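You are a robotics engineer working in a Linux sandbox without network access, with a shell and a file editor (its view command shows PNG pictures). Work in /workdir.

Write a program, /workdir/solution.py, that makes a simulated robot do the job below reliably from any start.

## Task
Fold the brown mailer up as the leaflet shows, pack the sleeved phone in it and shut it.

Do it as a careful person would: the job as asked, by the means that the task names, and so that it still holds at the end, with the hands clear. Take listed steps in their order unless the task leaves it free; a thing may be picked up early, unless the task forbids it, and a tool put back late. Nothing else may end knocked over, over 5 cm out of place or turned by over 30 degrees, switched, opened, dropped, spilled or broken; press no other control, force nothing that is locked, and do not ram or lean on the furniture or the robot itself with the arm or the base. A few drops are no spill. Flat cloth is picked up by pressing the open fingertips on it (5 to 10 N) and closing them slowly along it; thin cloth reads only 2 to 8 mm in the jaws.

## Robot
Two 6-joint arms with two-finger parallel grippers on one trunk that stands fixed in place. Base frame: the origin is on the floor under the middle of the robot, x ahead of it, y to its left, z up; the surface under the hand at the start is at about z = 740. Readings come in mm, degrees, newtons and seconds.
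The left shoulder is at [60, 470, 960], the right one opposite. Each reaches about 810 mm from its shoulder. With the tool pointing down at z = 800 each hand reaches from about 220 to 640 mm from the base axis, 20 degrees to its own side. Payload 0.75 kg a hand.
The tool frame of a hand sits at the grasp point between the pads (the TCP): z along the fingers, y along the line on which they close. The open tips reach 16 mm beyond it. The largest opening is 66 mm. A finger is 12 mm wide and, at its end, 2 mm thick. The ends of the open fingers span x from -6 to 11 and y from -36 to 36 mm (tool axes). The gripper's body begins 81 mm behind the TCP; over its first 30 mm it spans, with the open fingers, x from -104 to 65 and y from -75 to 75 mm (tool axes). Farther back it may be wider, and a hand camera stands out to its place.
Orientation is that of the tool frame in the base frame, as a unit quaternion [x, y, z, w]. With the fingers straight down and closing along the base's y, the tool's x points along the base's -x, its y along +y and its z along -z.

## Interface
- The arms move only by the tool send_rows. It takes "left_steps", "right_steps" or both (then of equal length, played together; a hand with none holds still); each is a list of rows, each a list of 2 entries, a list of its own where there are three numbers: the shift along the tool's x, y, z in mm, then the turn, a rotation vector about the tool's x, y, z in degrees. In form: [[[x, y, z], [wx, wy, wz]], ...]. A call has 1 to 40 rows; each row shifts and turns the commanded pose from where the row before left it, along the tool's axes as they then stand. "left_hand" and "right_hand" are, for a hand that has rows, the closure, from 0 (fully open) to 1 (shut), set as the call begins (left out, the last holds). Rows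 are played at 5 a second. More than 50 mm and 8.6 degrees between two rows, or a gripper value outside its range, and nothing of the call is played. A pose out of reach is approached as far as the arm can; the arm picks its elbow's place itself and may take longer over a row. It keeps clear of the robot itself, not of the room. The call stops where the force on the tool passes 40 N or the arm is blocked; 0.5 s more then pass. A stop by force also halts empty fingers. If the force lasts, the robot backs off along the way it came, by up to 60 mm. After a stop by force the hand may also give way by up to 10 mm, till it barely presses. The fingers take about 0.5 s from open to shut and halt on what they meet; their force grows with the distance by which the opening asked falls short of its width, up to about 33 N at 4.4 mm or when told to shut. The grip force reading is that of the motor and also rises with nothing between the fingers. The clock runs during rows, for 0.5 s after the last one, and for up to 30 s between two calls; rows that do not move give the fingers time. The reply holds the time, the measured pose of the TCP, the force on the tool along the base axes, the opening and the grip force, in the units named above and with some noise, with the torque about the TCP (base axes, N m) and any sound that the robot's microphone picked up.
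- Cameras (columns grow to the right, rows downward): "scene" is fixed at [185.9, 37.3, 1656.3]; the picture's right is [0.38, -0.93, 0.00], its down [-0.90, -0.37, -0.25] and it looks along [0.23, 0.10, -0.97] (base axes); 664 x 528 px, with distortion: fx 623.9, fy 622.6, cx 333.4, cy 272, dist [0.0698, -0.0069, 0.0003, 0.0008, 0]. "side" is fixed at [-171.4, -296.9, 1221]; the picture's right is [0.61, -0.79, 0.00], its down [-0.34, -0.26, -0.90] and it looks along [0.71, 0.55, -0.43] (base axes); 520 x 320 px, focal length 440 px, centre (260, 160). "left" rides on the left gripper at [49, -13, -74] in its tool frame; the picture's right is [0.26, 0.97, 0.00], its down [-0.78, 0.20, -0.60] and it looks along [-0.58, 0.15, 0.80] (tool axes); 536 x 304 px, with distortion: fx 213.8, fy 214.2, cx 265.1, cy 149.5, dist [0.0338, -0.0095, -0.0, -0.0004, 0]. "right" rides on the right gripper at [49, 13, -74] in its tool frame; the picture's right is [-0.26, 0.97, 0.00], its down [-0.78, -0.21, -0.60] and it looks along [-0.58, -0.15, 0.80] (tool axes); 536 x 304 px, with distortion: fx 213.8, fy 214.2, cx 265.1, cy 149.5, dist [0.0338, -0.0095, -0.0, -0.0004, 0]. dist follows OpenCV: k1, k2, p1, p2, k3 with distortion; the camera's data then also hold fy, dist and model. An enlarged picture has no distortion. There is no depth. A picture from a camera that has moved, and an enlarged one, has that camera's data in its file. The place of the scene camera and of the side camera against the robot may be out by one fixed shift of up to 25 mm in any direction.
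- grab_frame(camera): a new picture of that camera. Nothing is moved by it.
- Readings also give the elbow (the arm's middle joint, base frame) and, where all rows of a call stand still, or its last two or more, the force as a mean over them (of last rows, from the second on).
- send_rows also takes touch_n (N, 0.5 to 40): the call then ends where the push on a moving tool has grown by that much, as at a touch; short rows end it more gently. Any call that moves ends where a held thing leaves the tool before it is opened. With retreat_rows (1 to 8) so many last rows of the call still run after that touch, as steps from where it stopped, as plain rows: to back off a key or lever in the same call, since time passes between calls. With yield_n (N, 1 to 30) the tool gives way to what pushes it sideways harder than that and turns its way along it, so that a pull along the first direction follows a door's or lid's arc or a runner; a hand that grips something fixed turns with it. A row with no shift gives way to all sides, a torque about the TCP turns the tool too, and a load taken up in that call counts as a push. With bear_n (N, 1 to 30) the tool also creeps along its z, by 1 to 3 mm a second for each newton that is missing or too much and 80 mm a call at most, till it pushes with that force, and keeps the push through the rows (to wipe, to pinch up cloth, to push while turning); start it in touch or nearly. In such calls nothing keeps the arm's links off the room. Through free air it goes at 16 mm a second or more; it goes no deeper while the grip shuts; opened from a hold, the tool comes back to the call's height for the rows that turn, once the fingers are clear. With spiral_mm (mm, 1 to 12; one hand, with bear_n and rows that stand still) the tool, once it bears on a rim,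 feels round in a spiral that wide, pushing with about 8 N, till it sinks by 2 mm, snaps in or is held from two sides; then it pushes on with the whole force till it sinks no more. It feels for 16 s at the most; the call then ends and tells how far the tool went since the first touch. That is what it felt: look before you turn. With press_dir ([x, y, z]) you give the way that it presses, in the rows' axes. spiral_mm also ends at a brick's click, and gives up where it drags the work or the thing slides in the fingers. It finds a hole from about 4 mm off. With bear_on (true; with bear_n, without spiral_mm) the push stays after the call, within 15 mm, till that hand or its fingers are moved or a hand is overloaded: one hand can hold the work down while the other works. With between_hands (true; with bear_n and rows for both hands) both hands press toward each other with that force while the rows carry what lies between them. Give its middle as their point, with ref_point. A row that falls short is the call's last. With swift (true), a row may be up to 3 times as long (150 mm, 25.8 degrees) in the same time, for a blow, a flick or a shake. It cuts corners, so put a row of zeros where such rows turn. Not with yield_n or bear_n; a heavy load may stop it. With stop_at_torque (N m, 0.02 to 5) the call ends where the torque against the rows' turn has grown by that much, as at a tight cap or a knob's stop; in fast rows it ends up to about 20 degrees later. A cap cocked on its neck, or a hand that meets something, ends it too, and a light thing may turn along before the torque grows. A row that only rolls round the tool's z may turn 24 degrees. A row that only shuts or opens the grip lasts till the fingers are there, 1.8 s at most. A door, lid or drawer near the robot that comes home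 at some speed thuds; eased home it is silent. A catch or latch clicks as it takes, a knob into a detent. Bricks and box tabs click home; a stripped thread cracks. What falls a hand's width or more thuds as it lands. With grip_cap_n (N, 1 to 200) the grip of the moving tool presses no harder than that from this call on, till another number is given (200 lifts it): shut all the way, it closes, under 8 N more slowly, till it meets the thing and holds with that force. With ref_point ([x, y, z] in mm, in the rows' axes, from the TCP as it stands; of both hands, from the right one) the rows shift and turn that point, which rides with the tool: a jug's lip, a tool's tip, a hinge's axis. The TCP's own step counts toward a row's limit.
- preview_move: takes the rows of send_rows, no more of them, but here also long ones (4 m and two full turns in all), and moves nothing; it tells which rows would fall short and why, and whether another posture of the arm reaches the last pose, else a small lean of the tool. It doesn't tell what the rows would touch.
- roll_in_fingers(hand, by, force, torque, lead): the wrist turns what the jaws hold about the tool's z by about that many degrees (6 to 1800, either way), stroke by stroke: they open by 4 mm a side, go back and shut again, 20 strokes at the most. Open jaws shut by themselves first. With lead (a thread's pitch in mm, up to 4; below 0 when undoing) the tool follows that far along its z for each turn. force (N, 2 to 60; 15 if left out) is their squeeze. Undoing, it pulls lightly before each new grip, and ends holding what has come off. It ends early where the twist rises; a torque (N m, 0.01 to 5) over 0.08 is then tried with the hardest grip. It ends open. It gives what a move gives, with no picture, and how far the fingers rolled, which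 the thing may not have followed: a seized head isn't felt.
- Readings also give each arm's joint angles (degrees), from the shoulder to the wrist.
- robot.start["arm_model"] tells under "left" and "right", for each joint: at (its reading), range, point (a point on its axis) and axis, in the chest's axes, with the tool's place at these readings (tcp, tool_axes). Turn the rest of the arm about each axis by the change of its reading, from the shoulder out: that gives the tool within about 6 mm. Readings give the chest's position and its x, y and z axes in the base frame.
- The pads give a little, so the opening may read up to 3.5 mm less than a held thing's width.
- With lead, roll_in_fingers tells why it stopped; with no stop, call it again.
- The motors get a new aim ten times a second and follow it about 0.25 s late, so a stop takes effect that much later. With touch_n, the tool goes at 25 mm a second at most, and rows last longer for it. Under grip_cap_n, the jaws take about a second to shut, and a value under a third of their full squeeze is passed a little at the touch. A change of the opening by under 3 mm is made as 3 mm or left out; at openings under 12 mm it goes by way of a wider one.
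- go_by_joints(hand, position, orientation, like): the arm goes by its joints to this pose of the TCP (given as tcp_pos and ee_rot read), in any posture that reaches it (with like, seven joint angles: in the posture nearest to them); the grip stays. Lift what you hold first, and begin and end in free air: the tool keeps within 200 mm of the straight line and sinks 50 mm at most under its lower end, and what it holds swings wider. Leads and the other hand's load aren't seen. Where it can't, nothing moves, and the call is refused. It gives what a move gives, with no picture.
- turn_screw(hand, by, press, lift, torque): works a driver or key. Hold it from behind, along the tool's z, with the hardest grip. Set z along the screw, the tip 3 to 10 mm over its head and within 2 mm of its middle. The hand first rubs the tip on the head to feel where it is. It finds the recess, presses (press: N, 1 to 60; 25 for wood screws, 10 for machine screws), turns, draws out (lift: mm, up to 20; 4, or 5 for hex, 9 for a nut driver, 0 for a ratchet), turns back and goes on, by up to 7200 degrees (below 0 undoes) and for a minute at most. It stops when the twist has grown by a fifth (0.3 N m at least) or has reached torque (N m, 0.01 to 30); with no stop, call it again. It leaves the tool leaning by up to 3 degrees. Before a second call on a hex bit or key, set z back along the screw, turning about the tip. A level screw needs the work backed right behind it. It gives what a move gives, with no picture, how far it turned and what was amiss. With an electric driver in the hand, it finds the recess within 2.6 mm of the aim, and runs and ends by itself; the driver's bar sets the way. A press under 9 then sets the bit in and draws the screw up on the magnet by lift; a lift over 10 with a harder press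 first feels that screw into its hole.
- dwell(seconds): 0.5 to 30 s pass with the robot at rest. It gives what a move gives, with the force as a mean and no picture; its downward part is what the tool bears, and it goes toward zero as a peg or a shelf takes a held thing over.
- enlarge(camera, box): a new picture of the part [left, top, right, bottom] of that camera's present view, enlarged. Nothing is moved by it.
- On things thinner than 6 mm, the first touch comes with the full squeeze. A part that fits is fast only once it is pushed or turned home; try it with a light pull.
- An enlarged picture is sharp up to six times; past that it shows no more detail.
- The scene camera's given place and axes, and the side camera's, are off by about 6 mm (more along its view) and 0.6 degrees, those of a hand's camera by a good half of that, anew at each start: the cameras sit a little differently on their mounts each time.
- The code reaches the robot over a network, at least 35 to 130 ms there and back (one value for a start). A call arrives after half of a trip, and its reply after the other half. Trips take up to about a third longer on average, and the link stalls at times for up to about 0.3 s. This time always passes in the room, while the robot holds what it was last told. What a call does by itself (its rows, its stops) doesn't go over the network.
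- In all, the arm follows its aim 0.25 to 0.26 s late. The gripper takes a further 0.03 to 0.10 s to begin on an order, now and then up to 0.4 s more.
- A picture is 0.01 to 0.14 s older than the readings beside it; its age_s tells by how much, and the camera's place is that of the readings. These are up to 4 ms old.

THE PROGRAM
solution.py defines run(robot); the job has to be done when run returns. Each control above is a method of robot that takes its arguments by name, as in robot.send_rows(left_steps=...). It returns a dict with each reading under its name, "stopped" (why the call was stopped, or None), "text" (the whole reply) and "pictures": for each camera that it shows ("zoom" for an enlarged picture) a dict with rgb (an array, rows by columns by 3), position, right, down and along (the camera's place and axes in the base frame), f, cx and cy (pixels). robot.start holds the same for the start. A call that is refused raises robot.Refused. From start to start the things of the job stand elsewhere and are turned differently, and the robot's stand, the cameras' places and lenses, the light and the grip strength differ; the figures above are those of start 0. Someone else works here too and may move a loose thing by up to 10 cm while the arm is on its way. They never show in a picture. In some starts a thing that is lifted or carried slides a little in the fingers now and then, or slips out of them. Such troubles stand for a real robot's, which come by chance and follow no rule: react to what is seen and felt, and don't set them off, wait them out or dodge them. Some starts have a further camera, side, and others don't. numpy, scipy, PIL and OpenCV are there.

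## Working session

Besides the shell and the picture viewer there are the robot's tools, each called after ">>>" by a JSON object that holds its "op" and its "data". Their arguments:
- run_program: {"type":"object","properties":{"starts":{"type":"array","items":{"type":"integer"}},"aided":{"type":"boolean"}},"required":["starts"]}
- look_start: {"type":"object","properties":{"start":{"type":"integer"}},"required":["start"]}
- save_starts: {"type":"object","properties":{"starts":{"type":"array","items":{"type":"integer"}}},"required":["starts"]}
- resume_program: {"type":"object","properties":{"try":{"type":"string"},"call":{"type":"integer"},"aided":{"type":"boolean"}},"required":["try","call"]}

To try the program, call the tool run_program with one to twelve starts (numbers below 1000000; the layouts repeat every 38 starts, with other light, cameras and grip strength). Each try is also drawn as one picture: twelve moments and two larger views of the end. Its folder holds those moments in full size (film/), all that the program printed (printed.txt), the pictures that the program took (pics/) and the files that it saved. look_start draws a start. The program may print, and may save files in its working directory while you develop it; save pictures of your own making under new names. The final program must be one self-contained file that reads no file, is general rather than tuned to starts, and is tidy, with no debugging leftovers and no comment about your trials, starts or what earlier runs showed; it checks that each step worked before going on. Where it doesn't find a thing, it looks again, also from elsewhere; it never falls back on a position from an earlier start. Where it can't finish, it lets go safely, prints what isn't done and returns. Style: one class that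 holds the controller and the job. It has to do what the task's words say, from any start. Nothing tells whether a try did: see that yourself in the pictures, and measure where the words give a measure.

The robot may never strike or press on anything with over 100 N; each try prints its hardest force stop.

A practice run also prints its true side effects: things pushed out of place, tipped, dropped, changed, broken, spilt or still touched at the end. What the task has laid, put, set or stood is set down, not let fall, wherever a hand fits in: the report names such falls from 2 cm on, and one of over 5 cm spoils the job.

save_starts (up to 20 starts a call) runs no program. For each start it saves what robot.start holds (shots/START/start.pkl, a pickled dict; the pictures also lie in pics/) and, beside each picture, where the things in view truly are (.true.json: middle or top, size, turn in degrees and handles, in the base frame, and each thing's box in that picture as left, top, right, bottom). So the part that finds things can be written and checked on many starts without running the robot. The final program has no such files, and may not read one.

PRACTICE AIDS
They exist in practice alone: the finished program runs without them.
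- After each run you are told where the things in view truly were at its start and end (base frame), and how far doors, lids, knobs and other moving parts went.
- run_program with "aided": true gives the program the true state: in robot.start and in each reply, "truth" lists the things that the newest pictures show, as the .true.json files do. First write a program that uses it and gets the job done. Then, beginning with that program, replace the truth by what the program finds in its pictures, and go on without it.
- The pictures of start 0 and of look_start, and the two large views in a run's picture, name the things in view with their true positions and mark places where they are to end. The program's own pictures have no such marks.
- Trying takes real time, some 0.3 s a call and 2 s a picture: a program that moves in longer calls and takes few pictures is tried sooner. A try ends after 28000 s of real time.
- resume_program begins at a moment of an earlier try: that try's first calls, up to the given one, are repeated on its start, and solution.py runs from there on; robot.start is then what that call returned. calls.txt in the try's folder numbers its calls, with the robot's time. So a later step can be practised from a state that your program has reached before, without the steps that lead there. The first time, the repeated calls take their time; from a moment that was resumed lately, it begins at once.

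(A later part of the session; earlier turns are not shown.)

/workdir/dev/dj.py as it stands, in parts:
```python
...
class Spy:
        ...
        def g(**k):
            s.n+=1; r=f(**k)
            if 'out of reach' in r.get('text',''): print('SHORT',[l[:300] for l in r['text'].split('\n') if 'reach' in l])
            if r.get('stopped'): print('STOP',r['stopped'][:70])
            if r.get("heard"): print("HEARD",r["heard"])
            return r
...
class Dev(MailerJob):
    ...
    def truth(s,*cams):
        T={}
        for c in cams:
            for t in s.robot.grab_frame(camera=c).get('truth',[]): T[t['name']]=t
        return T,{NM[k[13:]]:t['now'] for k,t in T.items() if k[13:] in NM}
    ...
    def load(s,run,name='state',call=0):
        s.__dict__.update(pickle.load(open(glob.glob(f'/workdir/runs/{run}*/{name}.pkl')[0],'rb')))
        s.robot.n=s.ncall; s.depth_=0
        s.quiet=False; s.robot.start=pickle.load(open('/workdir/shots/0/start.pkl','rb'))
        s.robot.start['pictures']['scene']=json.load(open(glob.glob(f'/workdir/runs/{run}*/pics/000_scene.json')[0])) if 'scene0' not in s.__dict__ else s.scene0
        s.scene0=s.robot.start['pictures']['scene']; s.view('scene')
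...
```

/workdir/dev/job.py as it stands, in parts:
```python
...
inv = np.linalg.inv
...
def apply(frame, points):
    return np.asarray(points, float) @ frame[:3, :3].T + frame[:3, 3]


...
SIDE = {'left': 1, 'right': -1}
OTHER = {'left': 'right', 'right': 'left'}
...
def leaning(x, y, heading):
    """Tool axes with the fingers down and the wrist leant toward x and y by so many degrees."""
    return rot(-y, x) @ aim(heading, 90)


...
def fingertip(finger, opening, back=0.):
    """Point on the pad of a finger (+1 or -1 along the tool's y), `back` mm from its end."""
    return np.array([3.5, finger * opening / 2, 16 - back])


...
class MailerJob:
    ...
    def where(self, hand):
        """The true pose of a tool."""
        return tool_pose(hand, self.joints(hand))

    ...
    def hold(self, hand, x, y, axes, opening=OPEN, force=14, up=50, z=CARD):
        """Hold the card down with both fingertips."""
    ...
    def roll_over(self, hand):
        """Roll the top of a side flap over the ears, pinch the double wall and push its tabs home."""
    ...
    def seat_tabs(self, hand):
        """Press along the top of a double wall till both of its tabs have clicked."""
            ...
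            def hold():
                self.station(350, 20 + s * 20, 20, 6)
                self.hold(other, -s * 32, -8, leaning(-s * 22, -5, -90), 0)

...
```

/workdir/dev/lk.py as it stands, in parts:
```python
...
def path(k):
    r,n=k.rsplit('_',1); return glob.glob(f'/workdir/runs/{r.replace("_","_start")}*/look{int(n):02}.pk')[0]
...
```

```bash
cd /workdir/runs; for s in 47 48 49 50; do echo == $s; sed -n '/DUMP fold_ears/,$p' 086_start$s/out.txt | grep -v "^STEP\|^STOP.*held" | cut -c1-150 | head -14; done
```

```text
== 47
DUMP fold_ears 543
LOOK12 0.99 [345.  39.] -90.1 e[-0.1 -0.5] -0.2 front 89
LOOK13 0.99 [346.  42.] -90.2 e[-0.1 -0.9] 0.0 Router 0 Rtop -9/-0 Rinner 25/17
LOOK14 0.98 [346.  39.] -90.3 e[ 0.2 -0.6] -0.1 back 85 Router 50/50 Rtop 41/54 Rinner 37/23
HEARD click, click
LOOK15 0.98 [347.  38.] -90.4 e[ 0.2 -1. ] -0.2 back 89 Router 88/89 Rtop 106/95 Rinner 51
LOOK16 0.98 [348.   1.] -89.6 e[-0.4 -0.8] -0.2 Rinner 90/84
LOOK17 0.98 [347.  -2.] -90.2 e[-0.1 -0.8] -0.2 Louter -0/-0 Ltop 10/-1 Linner 4/16 Rinner 90/84
LOOK18 0.96 [347.   0.] -90.1 e[-1.  -1.1] -0.1 Louter 56/50 Ltop 19/54 Linner 56/24 Rinner 90/84
LOOK19 0.98 [347.   3.] -89.8 e[-1.  -0.7] -0.3 Louter 52/52 Ltop 52/55 Linner 68/63 Rinner 90/84
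LOOK20 0.90 [348.   5.] -89.7 e[-0.3 -0.3] -0.4 Louter 7/12 Ltop 103/20 Linner -16/76 Lfe 87/80 Rinner 90/85
latch the left side wall: a joint of the left arm would pass its range
LOOK21 0.89 [349.   3.] -89.3 e[ 0.2 -0.9] -0.2 Louter 9/12 Ltop 97/20 Linner -10/76 Lfe 86/80 Rinner 90/85
latch the left side wall: a joint of the left arm would pass its range
== 48
DUMP fold_ears 520
LOOK12 0.97 [346.  40.] -90.1 e[-0.   0.2] 0.3 front 87
LOOK13 0.97 [346.  45.] -90.4 e[ 0.2 -0. ] -0.0 Router 2 Rtop -18/-0 Rinner 32/16
LOOK14 0.95 [347.  44.] -90.6 e[ 0.1 -0.2] 0.0 back 86 Router 53/50 Rtop 47/56 Rinner 33/21
HEARD click, click
LOOK15 0.98 [348.  41.] -90.5 e[-0.  -0.3] 0.4 back 89 Router 90 Rtop 95/91 Rinner 63
LOOK16 0.97 [348.   1.] -90.2 e[-0.1 -0.2] 0.2 
LOOK17 0.97 [348.  -3.] -90.7 e[ 0.  -0.1] 0.2 Louter -0/-0 Ltop 5/-0 Linner 10/17
LOOK18 0.96 [349.   1.] -90.7 e[-0.5  0.1] 0.2 Louter 51/51 Ltop 18/58 Linner 74/21
LOOK19 0.95 [349.   6.] -90.1 e[-0.9 -0.6] 0.2 Louter 87/90 Ltop 135/70 Linner 49/106
LOOK20 0.95 [350.   8.] -90.2 e[-0.7 -0.1] 0.2 Louter 87/89 Ltop 146/70 Linner 32/105
LOOK21 0.96 [349.  11.] -89.9 e[ 0.1 -0.5] 0.1 Louter 52/52 Ltop 67/57 Linner 54/63
LOOK22 0.96 [350.  15.] -89.2 e[ 0.2 -0. ] 0.3 Louter 5/6 Ltop 20/24 Linner 78/75 Lfe 86/68
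latch the left side wall: a joint of the left arm would pass its range
== 49
DUMP fold_ears 522
LOOK12 0.97 [347.  39.] -89.8 e[0.  0.9] 0.1 front 87
LOOK13 0.97 [348.  43.] -90.0 e[-0.5  1. ] 0.2 Router -0 Rtop 20/-0 Rinner -5/18
LOOK14 0.95 [349.  41.] -90.2 e[0.1 0.6] -0.1 back 86 Router 50/51 Rtop 57/57 Rinner 22/21
STOP stopped in row 7 (left hand): the force on the tool passed its limit a
latch the right side wall: stopped in row 7 (left hand): the force on the tool passed its limit at 40 N (the readings are from after the stop); the co
LOOK15 0.95 [352.  43.] -90.1 e[0.3 0.8] 0.3 Router 89 Rtop 85/70 Rinner 63
LOOK16 0.96 [353.  40.] -90.2 e[-0.2  0.7] 0.2 Router 52/52 Rtop 55/53 Rinner 60/60
LOOK17 0.96 [354.  37.] -90.2 e[0.  0.7] -0.1 Router 17/13 Rtop -24/12 Rinner 99/67 Rfe 88/74
LOOK18 0.96 [354.  29.] -91.1 e[-0.5  0.3] 0.2 Router 12/12 Rtop 62/51 Rinner 32/48 Rfe 88/70
LOOK19 0.96 [353.  22.] -91.8 e[0.1 0.4] 0.0 Router 12/13 Rtop 64/60 Rinner 36/39 Rfe 87/70 Rbe 81/67
STOP stopped in row 3 (right hand): the arm was blocked; the commanded pose
latch the right side wall: stopped in row 3 (right hand): the arm was blocked; the commanded pose is now the measured one
LOOK20 0.98 [350.  13.] -92.5 e[0.1 1. ] 0.1 Router 38/40 Rtop 40/29 Rinner 59/68
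== 50
DUMP fold_ears 494
LOOK12 0.98 [345.  39.] -90.3 e[ 0.4 -0.2] -0.1 front 85
LOOK13 0.99 [345.  41.] -90.1 e[ 0.7 -0.4] -0.2 Router -0 Rtop 2/-0 Rinner 15/17
LOOK14 0.97 [345.  40.] -90.2 e[ 0.1 -0.6] -0.0 back 86 Router 51/50 Rtop 59/55 Rinner 19/22
LOOK15 0.98 [344.  36.] -90.9 e[ 1.1 -0.4] 0.1 Router 20/20 Rtop 65/57 Rinner 35/44 Rfe 89/70
STOP stopped in row 2 (right hand): the force on the tool passed its limit 
latch the right side wall: stopped in row 2 (right hand): the force on the tool passed its limit at 40 N (the readings are from after the stop); the c
LOOK16 0.93 [347.  40.] -90.4 e[ 1.  -0.3] -0.0 Router 48/52 Rtop 105/30 Rinner -7/71
LOOK17 0.98 [347.  38.] -90.5 e[ 1.4 -0.3] -0.1 Router 18/16 Rtop -1/23 Rinner 89/65
LOOK18 0.98 [347.  32.] -90.7 e[ 0.9 -0.4] 0.1 Router 13/13 Rtop 65/58 Rinner 50/57 Rfe 88/70
STOP stopped in row 6 (right hand): the arm was blocked (hand on the other 
latch the right side wall: stopped in row 6 (right hand): the arm was blocked (hand on the other arm); the commanded pose is now the measured one
LOOK19 0.96 [344.  26.] -91.3 e[1.2 0. ] 0.0 Router 42/35 Rtop -13/31 Rinner 100/61
STOP stopped in row 5 (right hand): the force on the tool passed its limit 
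```

```bash
cd /workdir/runs; f(){ echo == $1 $2; sed -n "/STEP latch the $2 side wall 0/,/DUMP\|wall 1/p" $1/trace.txt | sed 's/ oF.*//' | cut -c1-110; }; f 086_start47 right; f 086_start47 left; f 086_start48 left; f 086_start49 right; f 086_start50 right
```

```text
== 086_start47 right
620 STEP latch the right side wall 0
632 bend pt [87.7 -8.5 57.8] err [ 1.4 -0.6 -0.6] w 47.9 g 0.0 F [ 5.9 -3.8  1.6]
633 bend pt [74.4 -8.2 47.2] err [ 2.4 -0.6 -3.1] w 47.9 g 0.1 F [ 4.9 -2.6  3.7]
634 bend pt [66.6 -8.7 36.3] err [ 4.7 -1.2 -4.6] w 48.3 g 0.2 F [ 4.7 -2.8  3.1]
635 roll 205 pt [66.4 -9.6 34.9] err [ 3.3 -1.7 -3.9] w 34.2 g 0.1 F [ 5.9 -3.4  2.9]
636 roll 218 pt [67.  -9.4 29.4] err [ 2.  -1.4 -3.7] w 31.5 g 0.6 F [ 6.  -3.2  4. ]
637 roll 232 pt [66.8 -9.3 21.3] err [ 1.5 -1.3 -2.5] w 30.8 g 0.9 F [ 5.6 -3.7  4.1]
638 roll 245 pt [69.5 -8.6 14. ] err [ 0.8 -0.6 -0.8] w 27.0 g 1.2 F [ 6.3 -4.   3.6]
640 pinched pt [86.2 -9.6 13.5] err [-4.3 -1.6 -1.5] w 21.3 g 14.7 F [-2.4  0.6  5. ]
641 pinched pt [86.3 -9.6 13.5] err [-4.2 -1.6 -1.5] w 20.9 g 16.8 F [-1.3 -0.5  4.5]
642 pinched pt [91.1 -8.8 13.6] err [ 0.6 -0.8 -1.4] w 9.5 g 15.0 F [ 5.4 -3.1  8.6]
643 pulled pt [91.6 -8.9 12.8] err [ 1.1 -0.9 -2.2] w 8.4 g 22.3 F [-1.5  0.9 20.2]
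644 opened pt [93.9 -9.9  6.3] err [ 2.3 -1.1 -6.5] w 26.6 g 0.1 F [ 4.5 -2.4  0.5]
650 pressed pt [88.7 -2.7 47.4] err [ 0.9 -0.4 -1.6] w 0.0 g 20.3 F [-12.4   6.6  22.9]
664 DUMP latch_the_right_side_wall 664
== 086_start47 left
743 STEP latch the left side wall 0
756 bend pt [-85.5  -8.4  58.4] err [-0.5 -0.4 -1.1] w 47.9 g 0.1 F [-5.6 -2.8  3. ]
757 bend pt [-73.8  -8.5  48.5] err [-2.1 -0.9 -2.8] w 47.9 g 0.2 F [-4.7 -2.8  3.5]
758 bend pt [-64.9  -7.4  38.8] err [-2.6 -0.2 -2.1] w 48.3 g 0.0 F [-5.1 -3.5  5.6]
759 roll 205 pt [-65.2  -8.3  36.6] err [-1.9 -0.3 -2.4] w 34.2 g 0.1 F [-5.3 -4.   3.9]
760 roll 218 pt [-65.2  -8.6  33. ] err [-0.2 -0.6 -0.1] w 31.5 g 0.8 F [-4.9 -2.8  4.3]
761 roll 232 pt [-66.5  -9.3  21.8] err [-1.6 -1.3 -2.1] w 31.5 g 0.5 F [-5.3 -3.4  3.7]
762 roll 245 pt [-67.9  -9.   15.2] err [ 0.8 -0.9  0.3] w 27.0 g 1.3 F [-5.1 -3.4  3.2]
764 pinched pt [-85.4 -10.9  15.4] err [ 5.1 -2.9  0.4] w 17.5 g 13.9 F [-2.  -4.2  4.5]
765 pinched pt [-87.  -10.6  15.7] err [ 3.5 -2.6  0.7] w 12.5 g 13.8 F [-1.6 -5.2  9.4]
766 pinched pt [-88.5 -10.   15.6] err [ 2.  -2.   0.6] w 8.4 g 27.2 F [-4.5 -4.5  6.2]
767 pulled pt [-88.5  -9.9  15.3] err [ 2.  -1.9  0.3] w 8.4 g 28.2 F [ 3.5  1.  22.3]
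768 opened pt [-91.5 -11.9   6.6] err [-3.1 -1.9 -8.7] w 26.2 g 0.0 F [-4.5 -2.2 -1.4]
774 pressed pt [-88.4  -1.2  50. ] err [-0.3 -0.2 -0.3] w 0.0 g 20.6 F [ 9.9  6.6 27.7]
781 pressed pt [-87.5  16.2  50.6] err [-0.5 -0.1  0. ] w 0.0 g 20.7 F [ 5.6  6.5 26.4]
788 pressed pt [-89.2 -28.4  49.8] err [-1.1 -0.1 -0.2] w 0.0 g 20.4 F [ 8.6  7.8 29. ]
801 STEP latch the left side wall 1
== 086_start48 left
726 STEP latch the left side wall 0
738 bend pt [-89.4  -9.   54.6] err [-2.2 -1.  -1.4] w 47.9 g 0.0 F [-3.5 -3.   2.8]
739 bend pt [-73.4  -8.   45.5] err [-2.8 -0.7 -3.1] w 47.9 g 0.1 F [-5.4 -3.4  3.8]
740 bend pt [-66.2  -9.   36.3] err [-4.6 -1.7 -4.7] w 47.9 g 0.5 F [-4.1 -3.3  4.3]
741 roll 205 pt [-67.1  -8.9  34.7] err [-4.  -1.  -4.1] w 34.3 g 0.6 F [-5.1 -3.8  2.1]
742 roll 218 pt [-67.   -9.2  29.2] err [-2.  -1.2 -3.8] w 31.4 g 0.7 F [-5.8 -4.5  3.6]
743 roll 232 pt [-66.2  -9.1  21.9] err [-1.2 -1.1 -1.8] w 31.4 g 0.6 F [-5.5 -3.   4.4]
744 roll 245 pt [-70.7  -8.7  14.7] err [-1.  -0.7 -0.2] w 25.1 g 0.7 F [-5.4 -2.9  4. ]
746 pinched pt [-85.5 -10.8  14.3] err [ 5.  -2.8 -0.7] w 21.4 g 13.7 F [-0.8 -2.7  0.7]
747 pinched pt [-87.2 -10.3  14.6] err [ 3.3 -2.3 -0.4] w 16.5 g 17.1 F [-2.  -4.2  9.9]
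748 pinched pt [-90.8 -10.   14.3] err [-0.3 -2.  -0.7] w 8.2 g 24.5 F [-5.6 -3.5  8.4]
749 pulled pt [-90.7 -10.1  13.9] err [-0.2 -2.1 -1.1] w 8.2 g 24.7 F [-1.7 -0.6 21.7]
750 opened pt [-94.  -12.9   5. ] err [-3.3 -2.9 -8.9] w 26.4 g 0.1 F [-4.1 -2.6 -0.4]
756 pressed pt [-87.5  -2.6  49.2] err [-0.3 -0.4 -0.7] w 0.0 g 22.2 F [11.9  7.9 26.2]
764 pressed pt [-87.7  14.9  49.4] err [-0.2 -0.2 -0.2] w 0.0 g 22.8 F [ 9.2  7.  26.3]
773 pressed pt [-85.6 -29.1  46.8] err [-0.2 -0.3 -0.2] w 0.0 g 22.5 F [ 9.7  7.1 24.6]
786 STEP latch the left side wall 1
== 086_start49 right
602 STEP latch the right side wall 0
614 bend pt [85.7 -7.6 56.3] err [ 0.4  0.4 -1.1] w 47.9 g 0.1 F [ 4.6 -2.7  2.4]
615 bend pt [75.4 -8.7 46.4] err [ 3.1 -0.4 -3.6] w 47.9 g 0.0 F [ 4.9 -2.4  3.5]
616 bend pt [66.1 -9.3 35.8] err [ 4.5 -1.7 -5.5] w 48.2 g 0.1 F [ 3.7 -1.9  3.3]
617 roll 205 pt [66.9 -9.2 33.8] err [ 3.9 -1.2 -5.1] w 34.6 g 1.8 F [ 7.4 -3.3  3.8]
618 roll 218 pt [68.1 -8.5 30. ] err [ 3.4 -0.5 -3.1] w 32.0 g 1.6 F [ 5.7 -1.7  5. ]
619 roll 232 pt [69.4 -7.1 21.3] err [ 3.8  0.9 -2.4] w 30.2 g 1.0 F [ 5.8 -3.   5.2]
620 roll 245 pt [72.7 -6.  13.5] err [ 3.7  1.9 -1.2] w 26.3 g 3.1 F [ 8.8 -3.8  7.3]
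622 pinched pt [88.5 -5.9 13.8] err [-2.   2.1 -1.2] w 22.0 g 15.1 F [2.7 0.  2.3]
623 pinched pt [88.7 -5.9 13.8] err [-1.8  2.1 -1.2] w 21.2 g 16.8 F [ 2.3 -0.1  3.1]
635 STEP latch the right side wall 1
== 086_start50 right
572 STEP latch the right side wall 0
584 bend pt [86.1 -8.  56.5] err [ 0.5  0.  -1.4] w 47.6 g 0.1 F [ 4.6 -2.8  2.8]
585 bend pt [74.  -9.  47.4] err [ 1.7 -1.  -2.9] w 47.6 g 0.1 F [ 5.6 -3.   2.7]
586 bend pt [66.6 -9.3 36.7] err [ 3.7 -2.  -4.2] w 47.6 g 0.1 F [ 3.7 -2.8  4.1]
587 roll 205 pt [66.1 -9.6 34.3] err [ 3.2 -1.6 -4.7] w 35.0 g 0.9 F [ 6.3 -4.4  3.5]
588 roll 218 pt [68.6 -9.5 30.5] err [ 3.1 -1.4 -2.3] w 30.4 g 1.3 F [ 7.4 -4.4  5.6]
589 roll 232 pt [68.  -8.  22.3] err [ 2.6  0.  -1.4] w 30.6 g 1.9 F [ 7.5 -3.2  6.4]
590 roll 245 pt [72.1 -6.7 15.9] err [2.6 1.3 1.1] w 25.5 g 3.2 F [ 9.1 -3.7  7.5]
592 pinched pt [87.8 -6.9 15.8] err [-2.7  1.1  0.8] w 20.9 g 14.2 F [ 4.8 -2.1  4.3]
593 pinched pt [87.9 -6.8 15.9] err [-2.6  1.2  0.9] w 20.7 g 16.6 F [-0.6  0.8  8.7]
594 pinched pt [87.7 -6.8 16. ] err [-2.8  1.2  1. ] w 20.0 g 21.4 F [ 2.1 -0.8  6.5]
595 pinched pt [87.9 -6.8 16. ] err [-2.6  1.2  1. ] w 19.1 g 26.2 F [ 4.2 -2.   6. ]
596 pulled pt [88.3 -6.8 15.9] err [-2.2  1.2  0.9] w 18.4 g 24.1 F [-2.6  2.6 23.3]
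597 opened pt [89.3 -9.6  8.9] err [ 0.9 -2.8 -7. ] w 26.7 g 0.3 F [-0.3 -0.8  0.4]
604 pressed pt [88.6 -1.3 47.7] err [ 0.3 -0.  -0.5] w 0.0 g 22.5 F [-11.8   7.1  31.3]
613 pressed pt [87.1 15.6 48.3] err [ 0.1 -0.1 -0.5] w 0.0 g 23.3 F [-7.3  5.9 28.8]
621 pressed pt [ 93.8 -28.   37.5] err [ 1.1  1.2 -1.2] w 0.0 g 22.3 F [-9.8  9.3 22.5]
634 STEP latch the right side wall 1
```

```bash
cd /workdir; grep DUMP runs/086_start50/trace.txt runs/086_start48/trace.txt runs/086_start47/trace.txt runs/086_start49/trace.txt | grep "raise_the_\(left\|right\)_side"; cat > dev/lat.py <<'E'
from dj import *
class L(Dev):
    def dbg(s,tag,hand=None,cams=None):
        if tag in s.mute: return
        T,a=s.truth(hand,OTHER[hand]); h=s.h; w=s.reply[hand+'_opening']; M=inv(s.box)@s.where(hand); k=-SIDE[h]
        tips=sorted((apply(M,fingertip(f,w))*[k,1,1]).round(1).tolist() for f in(-1,1)); g=lambda n:f"{a[n]:.0f}" if n in a else '?'
        print(f"{tag:9} in {tips[0][0]},{tips[0][2]} out {tips[1][0]},{tips[1][2]} lean {-k*math.degrees(math.asin(M[0,2])):.1f} g {s.reply[hand+'_gripper_force']} F {s.reply[hand+'_ft_force']@s.box[:3,:3]*[k,1,1]} |",*[g(h+n) for n in(' outer',' top',' inner')],'ears',g(h+' front ear'),g(h+' back ear'),'walls',g('front'),g('back'))
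    def go(s,hand,mute=(),seat=True):
        s.h=hand; s.mute=mute; k=-SIDE[hand]; s.clicks=0
        s.hold(OTHER[hand], -k * 32, -8, leaning(-k * 22, -5, -90), 0)
        s.roll_over(hand)
        if seat: s.seat_tabs(hand)
E
cat > solution.py <<'E'
import sys; sys.path.insert(0,'/workdir/dev')
from lat import *
def run(robot):
    j=L(robot); j.load('086_start50','raise_the_right_side_wall'); j.go('right',seat=False)
E
```

```text
runs/086_start50/trace.txt:572 DUMP raise_the_right_side_wall 572
runs/086_start48/trace.txt:600 DUMP raise_the_right_side_wall 600
runs/086_start48/trace.txt:726 DUMP raise_the_left_side_wall 726
runs/086_start47/trace.txt:620 DUMP raise_the_right_side_wall 620
runs/086_start47/trace.txt:743 DUMP raise_the_left_side_wall 743
runs/086_start49/trace.txt:602 DUMP raise_the_right_side_wall 602
```

>>> {"op": "resume_program", "data": {"try": "086_start50", "call": 572, "aided": true}}

```text
start 50: the program ran to its end; ended at 1195 s after 53 calls; force stops 0; side effects: rb tray was pushed out of place; return box is still touched; picture: runs/087_start50/film.png
truly, at the start (base frame, mm): brown mailer middle [338.0, 155.0, 741.0], turned -116.0 degrees; sleeved phone middle [385.0, -94.0, 756.0], turned -112.0 degrees; brown mailer inside top [341.0, 153.0, 743.0], turned -116.0 degrees; brown mailer left outer wall middle [390.0, 259.0, 741.0], turned to 0.0 degrees (shut 90.0, open 0.0); brown mailer left wall top middle [401.0, 282.0, 741.0], turned to 0.0 degrees (shut 90.0, open 0.0); brown mailer left front ear middle [321.0, 289.0, 741.0], turned to -0.0 degrees (shut 90.0, open 0.0); brown mailer left inner wall middle [412.0, 304.0, 741.0], turned to 0.0 degrees (shut 90.0, open 0.0); brown mailer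 right inner wall middle [263.0, 5.0, 741.0], turned to 0.0 degrees (shut 90.0, open 0.0); brown mailer right wall top middle [275.0, 28.0, 741.0], turned to 0.0 degrees (shut 90.0, open 0.0); brown mailer right outer wall middle [286.0, 51.0, 741.0], turned to 0.0 degrees (shut 90.0, open 0.0); brown mailer right back ear middle [355.0, 20.0, 741.0], turned to 0.0 degrees (shut 90.0, open 0.0); brown mailer left back ear middle [456.0, 222.0, 741.0], turned to 0.0 degrees (shut 90.0, open 0.0); brown mailer front wall middle [270.0, 189.0, 741.0], turned to 0.0 degrees (shut 90.0, open 0.0); blue parts tray middle [385.0, -94.0, 745.0], turned -112.0 degrees; brown mailer right front ear middle [220.0, 87.0, 741.0], turned to -0.0 degrees (shut 90.0, open 0.0); brown mailer back wall middle [406.0, 120.0, 741.0], turned to -0.0 degrees (shut 90.0, open 0.0)
truly, at the end (base frame, mm): brown mailer middle [347.0, 39.0, 741.0], turned -90.0 degrees; sleeved phone middle [386.0, -318.0, 756.0], turned -111.0 degrees; brown mailer inside top [351.0, 39.0, 743.0], turned -90.0 degrees; brown mailer right wall top middle [346.0, -51.0, 788.0], turned to 69.8 degrees (shut 90.0, open 0.0); brown mailer front wall middle [291.0, 39.0, 764.0], turned to 86.7 degrees (shut 90.0, open 0.0); brown mailer right inner wall middle [346.0, -48.0, 767.0], turned to 108.3 degrees (shut 90.0, open 0.0); brown mailer left front ear middle [315.0, 128.0, 764.0], turned to 91.2 degrees (shut 90.0, open 0.0); brown mailer right outer wall middle [346.0, -55.0, 764.0], turned to 89.7 degrees (shut 90.0, open 0.0); brown mailer left back ear middle [379.0, 129.0, 764.0], turned to 87.8 degrees (shut 90.0, open 0.0); brown mailer back wall middle [402.0, 39.0, 764.0], turned to 86.1 degrees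 (shut 90.0, open 0.0); brown mailer right back ear middle [379.0, -51.0, 764.0], turned to 89.5 degrees (shut 90.0, open 0.0); brown mailer right lid wing middle [407.0, -59.0, 841.0], turned to 0.3 degrees (shut 90.0, open 0.0); brown mailer left outer wall middle [347.0, 155.0, 742.0], turned to 0.1 degrees (shut 90.0, open 0.0); brown mailer left wall top middle [347.0, 181.0, 742.0], turned to 0.3 degrees (shut 90.0, open 0.0); brown mailer lid middle [407.0, 39.0, 839.0], turned to 0.5 degrees (shut 90.0, open 0.0); brown mailer left lid wing middle [407.0, 136.0, 841.0], turned to 0.2 degrees (shut 90.0, open 0.0)
truly, parts that move: brown mailer left outer wall turns from 90 (shut) to 0 (open) degrees: 0 at the start, 0 to 0.6 on the way, 0.1 at the end; brown mailer left wall top turns from 90 (shut) to 0 (open) degrees: 0 at the start, 0 to 0.4 on the way, 0.3 at the end; brown mailer left front ear turns from 90 (shut) to 0 (open) degrees: -0 at the start, -27.9 to 156.4 on the way, 91.2 at the end; brown mailer left inner wall turns from 90 (shut) to 0 (open) degrees: 0 at the start, 0 to 0 on the way, -0 at the end; brown mailer right inner wall turns from 90 (shut) to 0 (open) degrees: 0 at the start, 0 to 109.1 on the way, 108.3 at the end; brown mailer right wall top turns from 90 (shut) to 0 (open) degrees: 0 at the start, -0.5 to 98.2 on the way, 69.8 at the end; brown mailer right outer wall turns from 90 (shut) to 0 (open) degrees: 0 at the start, -0.2 to 90.6 on the way, 89.7 at the end; brown mailer right back ear turns from 90 (shut) to 0 (open) degrees: 0 at the start, -27.8 to 146.9 on the way, 89.5 at the end
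bend      in 86.3,56.8 out 130.5,39.3 lean 21.6 g 0.0 F [ 6.9 -2.8  2.5] | 68 69 23 ears 88 86 walls 87 84
bend      in 74.4,47.1 out 118.7,29.7 lean 21.4 g 0.1 F [ 5.3 -1.5  3.3] | 79 80 26 ears 88 88 walls 87 84
bend      in 66.4,36.0 out 110.8,18.8 lean 21.1 g 0.5 F [ 4.1 -2.2  4.5] | 88 89 29 ears 89 89 walls 87 84
roll 205  in 65.7,34.5 out 98.7,23.0 lean 19.2 g 1.1 F [ 6.5 -3.1  4.1] | 87 89 31 ears 89 89 walls 87 84
roll 218  in 67.1,30.2 out 97.1,22.1 lean 15.3 g 0.7 F [ 6.4 -3.   4.3] | 90 93 35 ears 90 91 walls 87 85
roll 232  in 68.3,20.1 out 98.5,15.3 lean 9.0 g 0.4 F [ 4.5 -1.4  4.1] | 89 97 45 ears 89 89 walls 87 86
roll 245  in 70.2,14.6 out 97.3,13.3 lean 2.8 g 1.9 F [ 8.3 -4.1  5.9] | 89 98 52 ears 89 89 walls 87 86
pinched   in 76.2,13.5 out 97.6,14.0 lean -1.5 g 16.8 F [ 2.  -1.2  0.6] | 89 96 63 ears 89 89 walls 87 86
pinched   in 76.3,13.5 out 97.7,14.0 lean -1.5 g 16.0 F [ 2.6 -1.3  1.7] | 89 95 64 ears 89 89 walls 87 86
pinched   in 78.0,13.7 out 96.8,14.2 lean -1.7 g 20.7 F [ 1.9 -0.1  5.5] | 90 82 81 ears 90 90 walls 87 86
pinched   in 84.4,13.7 out 96.8,14.2 lean -2.4 g 20.0 F [ 6.2 -3.9 12.2] | 91 69 105 ears 90 90 walls 87 86
pulled    in 88.4,13.3 out 96.7,13.7 lean -2.6 g 28.8 F [-1.   0.6 23.9] | 90 71 109 ears 90 90 walls 87 86
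opened    in 81.5,5.1 out 107.7,6.8 lean -3.6 g 0.1 F [ 3.2 -1.1  0.5] | 90 70 108 ears 90 90 walls 87 86
```

```bash
cd /workdir; wc -l src/*.py; cat solution.py; cat dev/lat.py; cat dev/dj.py
```

```text
  261 src/a_base.py
  285 src/b_vision.py
  197 src/c_motion.py
  170 src/d_look.py
  334 src/e_ops.py
  150 src/f_lid.py
  218 src/g_job.py
    4 src/z_tail.py
 1619 total
import sys; sys.path.insert(0,'/workdir/dev')
from lat import *
def run(robot):
    j=L(robot); j.load('086_start50','raise_the_right_side_wall'); j.go('right',seat=False)
from dj import *
class L(Dev):
    def dbg(s,tag,hand=None,cams=None):
        if tag in s.mute: return
        T,a=s.truth(hand,OTHER[hand]); h=s.h; w=s.reply[hand+'_opening']; M=inv(s.box)@s.where(hand); k=-SIDE[h]
        tips=sorted((apply(M,fingertip(f,w))*[k,1,1]).round(1).tolist() for f in(-1,1)); g=lambda n:f"{a[n]:.0f}" if n in a else '?'
        print(f"{tag:9} in {tips[0][0]},{tips[0][2]} out {tips[1][0]},{tips[1][2]} lean {-k*math.degrees(math.asin(M[0,2])):.1f} g {s.reply[hand+'_gripper_force']} F {s.reply[hand+'_ft_force']@s.box[:3,:3]*[k,1,1]} |",*[g(h+n) for n in(' outer',' top',' inner')],'ears',g(h+' front ear'),g(h+' back ear'),'walls',g('front'),g('back'))
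    def go(s,hand,mute=(),seat=True):
        s.h=hand; s.mute=mute; k=-SIDE[hand]; s.clicks=0
        s.hold(OTHER[hand], -k * 32, -8, leaning(-k * 22, -5, -90), 0)
        s.roll_over(hand)
        if seat: s.seat_tabs(hand)
"""dev wrapper round the assembled job"""
import glob,json,pickle,numpy as np
src=''.join(open(f).read() for f in sorted(glob.glob('/workdir/src/[a-y]_*.py'))); open('/workdir/dev/job.py','w').write(src)
from job import *
np.set_printoptions(precision=1,suppress=True,linewidth=220)
NM={'front wall':'front','back wall':'back','lid':'lid','tuck flap':'tuck'}
for h in HANDS: NM.update({f'{h} {a}':f'{h} {b}' for a,b in {'outer wall':'outer','wall top':'top','inner wall':'inner','front ear':'front ear','back ear':'back ear','lid wing':'wing'}.items()})
SH=lambda n:''.join(w[0].upper() if w in HANDS else w[0]+'e' if w in('front','back') and 'ear' in n else '' if w=='ear' else w for w in n.split())
def fit_truth(T):
    A=[];B=[]
    if 'brown mailer' not in T: return None
    A.append((0,0)); B.append(T['brown mailer']['centre'][:2]); y0=T['brown mailer']['yaw']
    for k,p in (('front wall',(0,-54)),('back wall',(0,54)),('left outer wall',(-93.2,0)),('right outer wall',(93.2,0))):
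        if 'brown mailer '+k in T: A.append(p); B.append(T['brown mailer '+k]['pivot'][:2])
    A=np.c_[np.array(A,float),np.zeros(len(A))]; B=np.array(B)
    x=least_squares(lambda x:np.r_[(apply(on_table(*x),A)[:,:2]-B).ravel(),x[2]-y0],[*B[0],y0]).x
    return on_table(*x)
class Spy:
    def __init__(s,r): s.r=r; s.n=0
    def __getattr__(s,n):
        f=getattr(s.r,n)
        if not callable(f) or n=='Refused': return f
        def g(**k):
            s.n+=1; r=f(**k)
            if 'out of reach' in r.get('text',''): print('SHORT',[l[:300] for l in r['text'].split('\n') if 'reach' in l])
            if r.get('stopped'): print('STOP',r['stopped'][:70])
            if r.get("heard"): print("HEARD",r["heard"])
            return r
        return g
class Dev(MailerJob):
    quiet=False; eps=1.2; tags=()
    def truth(s,*cams):
        T={}
        for c in cams:
            for t in s.robot.grab_frame(camera=c).get('truth',[]): T[t['name']]=t
        return T,{NM[k[13:]]:t['now'] for k,t in T.items() if k[13:] in NM}
    def dbg(s,tag,hand=None,cams=None):
        if s.quiet is True: return
        loud=s.quiet!=2 or tag in s.tags
        T,a=({},{}) if not loud else s.truth(*(cams or ([hand] if hand else ['scene']))); m=T.get('brown mailer',{}); o=''
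        if hand:
            Mi=inv(s.box); w=s.reply[hand+'_opening']; c=s.contact[hand]; c=np.array([c[0],np.sign(c[1])*w/2,c[2]])
            o=f"pt {apply(Mi@s.where(hand),c)} err {apply(Mi@s.where(hand),TIP)-apply(Mi@s.wanted(hand),TIP)} w {w} g {s.reply[hand+'_gripper_force']} F {s.reply[hand+'_ft_force']@s.box[:3,:3]} oF {s.reply[OTHER[hand]+'_ft_force']@s.box[:3,:3]}"
        last=getattr(s,'_a',{}); (print if loud else s.trace)(tag,o,{SH(k):v for k,v in a.items() if abs(v-last.get(k,0))>s.eps},*([m['centre'],m['yaw'],m['tilt']] if m else [])); s._a={**last,**{k:v for k,v in a.items() if abs(v-last.get(k,0))>s.eps}}
    def trace(s,*a): print(s.robot.n,*a,file=open('trace.txt','a'))
    def __init__(s,robot): super().__init__(Spy(robot)); s.robot.n=0
    def play(s,h,path,*a,**k):
        super().play(h,path,*a,**k)
        if not isinstance(s.robot.r,type): open('log.txt','a').write(' '.join(f'{v:.3f}' for v in np.r_[SIDE[h],s.goal[h],s.heading[h],s.force[h],s.joints(h)-s.goal[h],s.reply[h+'_ft_force'],getattr(s,'bias',{h:np.zeros(6)})[h]])+'\n')
    def note(s,*a):
        if a[0]=='STEP': s.trace(*a)
        if a[0]!='shot' or a[2]<.45: print(*[round(float(v),2) if isinstance(v,(float,np.floating)) else v for v in a])
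    def take(s,n,r,k):
        v=super().take(n,r,k); s.__dict__.setdefault('T',{}).update({t['name']:t for t in r.get('truth',[])}); s.__dict__.setdefault('P',{})[n]=(r['pictures'][k],v.frame); return v
    def look(s,*creases):
        s.T={}; P=s.P={}; old=(s.box,dict(s.angle)); s.nlook=getattr(s,'nlook',0)+1
        try: super().look(*creases)
        finally:
            a={NM[k[13:]]:t['now'] for k,t in s.T.items() if k[13:] in NM}; b=fit_truth(s.T)
            if b is not None: b=getattr(s,'gauge',np.eye(4))@b
            pickle.dump(dict(pics=P,old=old,creases=creases,box=s.box if b is None else b,angle={**s.angle,**a},fresh=list(a),T=s.T),open(f'look{s.nlook:02}.pk','wb'))
            print(f'LOOK{s.nlook} {s.share:.2f}',s.box[:2,3].round(),round(yaw_of(s.box),1),'' if b is None else f'e{apply(inv(b),s.box[:3,3])[:2]} {wrap(yaw_of(s.box)-yaw_of(b)):.1f}',
              ' '.join(f"{SH(k)} {v:.0f}"+(f'/{a[k]:.0f}' if k in a else '') for k,v in s.angle.items() if k in creases or abs(v-old[1][k])>3 or abs(v-a.get(k,v))>5))
    def check_still(s):
        try: super().check_still()
        finally:
            if s.still>10: print('still',s.still)
    def find_thing(s,name,so,k,h):
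        s.T={}; f=super().find_thing(name,so,k,h); t=s.T.get('sleeved phone' if name=='phone' else 'blue parts tray')
        if t and h: print('  true',(f[:2,3]-apply(s.gauge,t['centre'])[:2]),round(wrap(2*(yaw_of(f)-t['yaw']))/2))
        return f
    def adjust(s,scene):
        super().adjust(scene); b=fit_truth(getattr(s,'T',{}))
        if b is not None: s.gauge=s.box@inv(b); print('GAUGE',s.box[:2,3]-b[:2,3],round(yaw_of(s.gauge),2))
    def dump(s,name='state',loud=True):
        pickle.dump({a:v for a,v in s.__dict__.items() if a not in('robot','reply','P','overview')}|{'ncall':s.robot.n+1},open(name+'.pkl','wb')); s.robot.dwell(seconds=.5); (print if loud else s.trace)('DUMP',name,s.robot.n)
    def load(s,run,name='state',call=0):
        s.__dict__.update(pickle.load(open(glob.glob(f'/workdir/runs/{run}*/{name}.pkl')[0],'rb')))
        s.robot.n=s.ncall; s.depth_=0
        s.quiet=False; s.robot.start=pickle.load(open('/workdir/shots/0/start.pkl','rb'))
        s.robot.start['pictures']['scene']=json.load(open(glob.glob(f'/workdir/runs/{run}*/pics/000_scene.json')[0])) if 'scene0' not in s.__dict__ else s.scene0
        s.scene0=s.robot.start['pictures']['scene']; s.view('scene')
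    def snap(s,hand,name,box=(150,60,390,240)):
        cv2.imwrite(name+'.png',s.robot.enlarge(camera=hand,box=list(box))['pictures']['zoom']['rgb'][...,::-1])
    def tipsnap(s,hand,point,half=16):
        pic=s.robot.start['pictures'][hand]; x,y,d=apply(inv(s.mount[hand]),point); m=np.array([pic['cx'],pic['cy']])+pic['f']*np.array([x,y])/d; h=pic['f']*half/d*np.array([1,.75])
        im=s.robot.enlarge(camera=hand,box=np.r_[m-h,m+h].astype(int).tolist())['pictures']['zoom']['rgb'][...,::-1]
        s.__dict__.setdefault('ims',[]).append(cv2.resize(im,(400,300),interpolation=cv2.INTER_AREA))
    def sheet(s,name='sheet',n=4):
        ims=s.ims+[s.ims[0]*0]*(-len(s.ims)%n); cv2.imwrite(name+'.png',np.vstack([np.hstack(ims[i:i+n]) for i in range(0,len(ims),n)])); s.ims=[]
    def attempt(s,what,done,*a):
        was=done(); s.depth_=getattr(s,'depth_',0)+1
        try: super().attempt(what,done,*a)
        finally: s.depth_-=1
        if not was and not s.depth_: s.dump(what.replace(' ','_'),False)
    def stages(s,*names):
        try:
            for n in names: getattr(s,n)(); s.dump(n)
        except (Trouble,s.robot.Refused) as t: print('NOT DONE',t); s.dump('fail')
    ALL=('prepare','raise_walls','fold_ears','fold_sides','pack_phone','shut_lid','return_tray')
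    def main(s,first='prepare',tags=()):
        import sys,time
        s.quiet=2; s.tags=tags; t=time.time(); sys.stdout=open('out.txt','w',buffering=1)
        try: s.stages(*s.ALL[s.ALL.index(first):])
        finally:
            sys.stdout=sys.__stdout__; L=open('out.txt').read().split('\n')
            print([l for l in L if l.startswith('NOT') or l.startswith('STEP') and l[-1]!='0'],round(time.time()-t))
```

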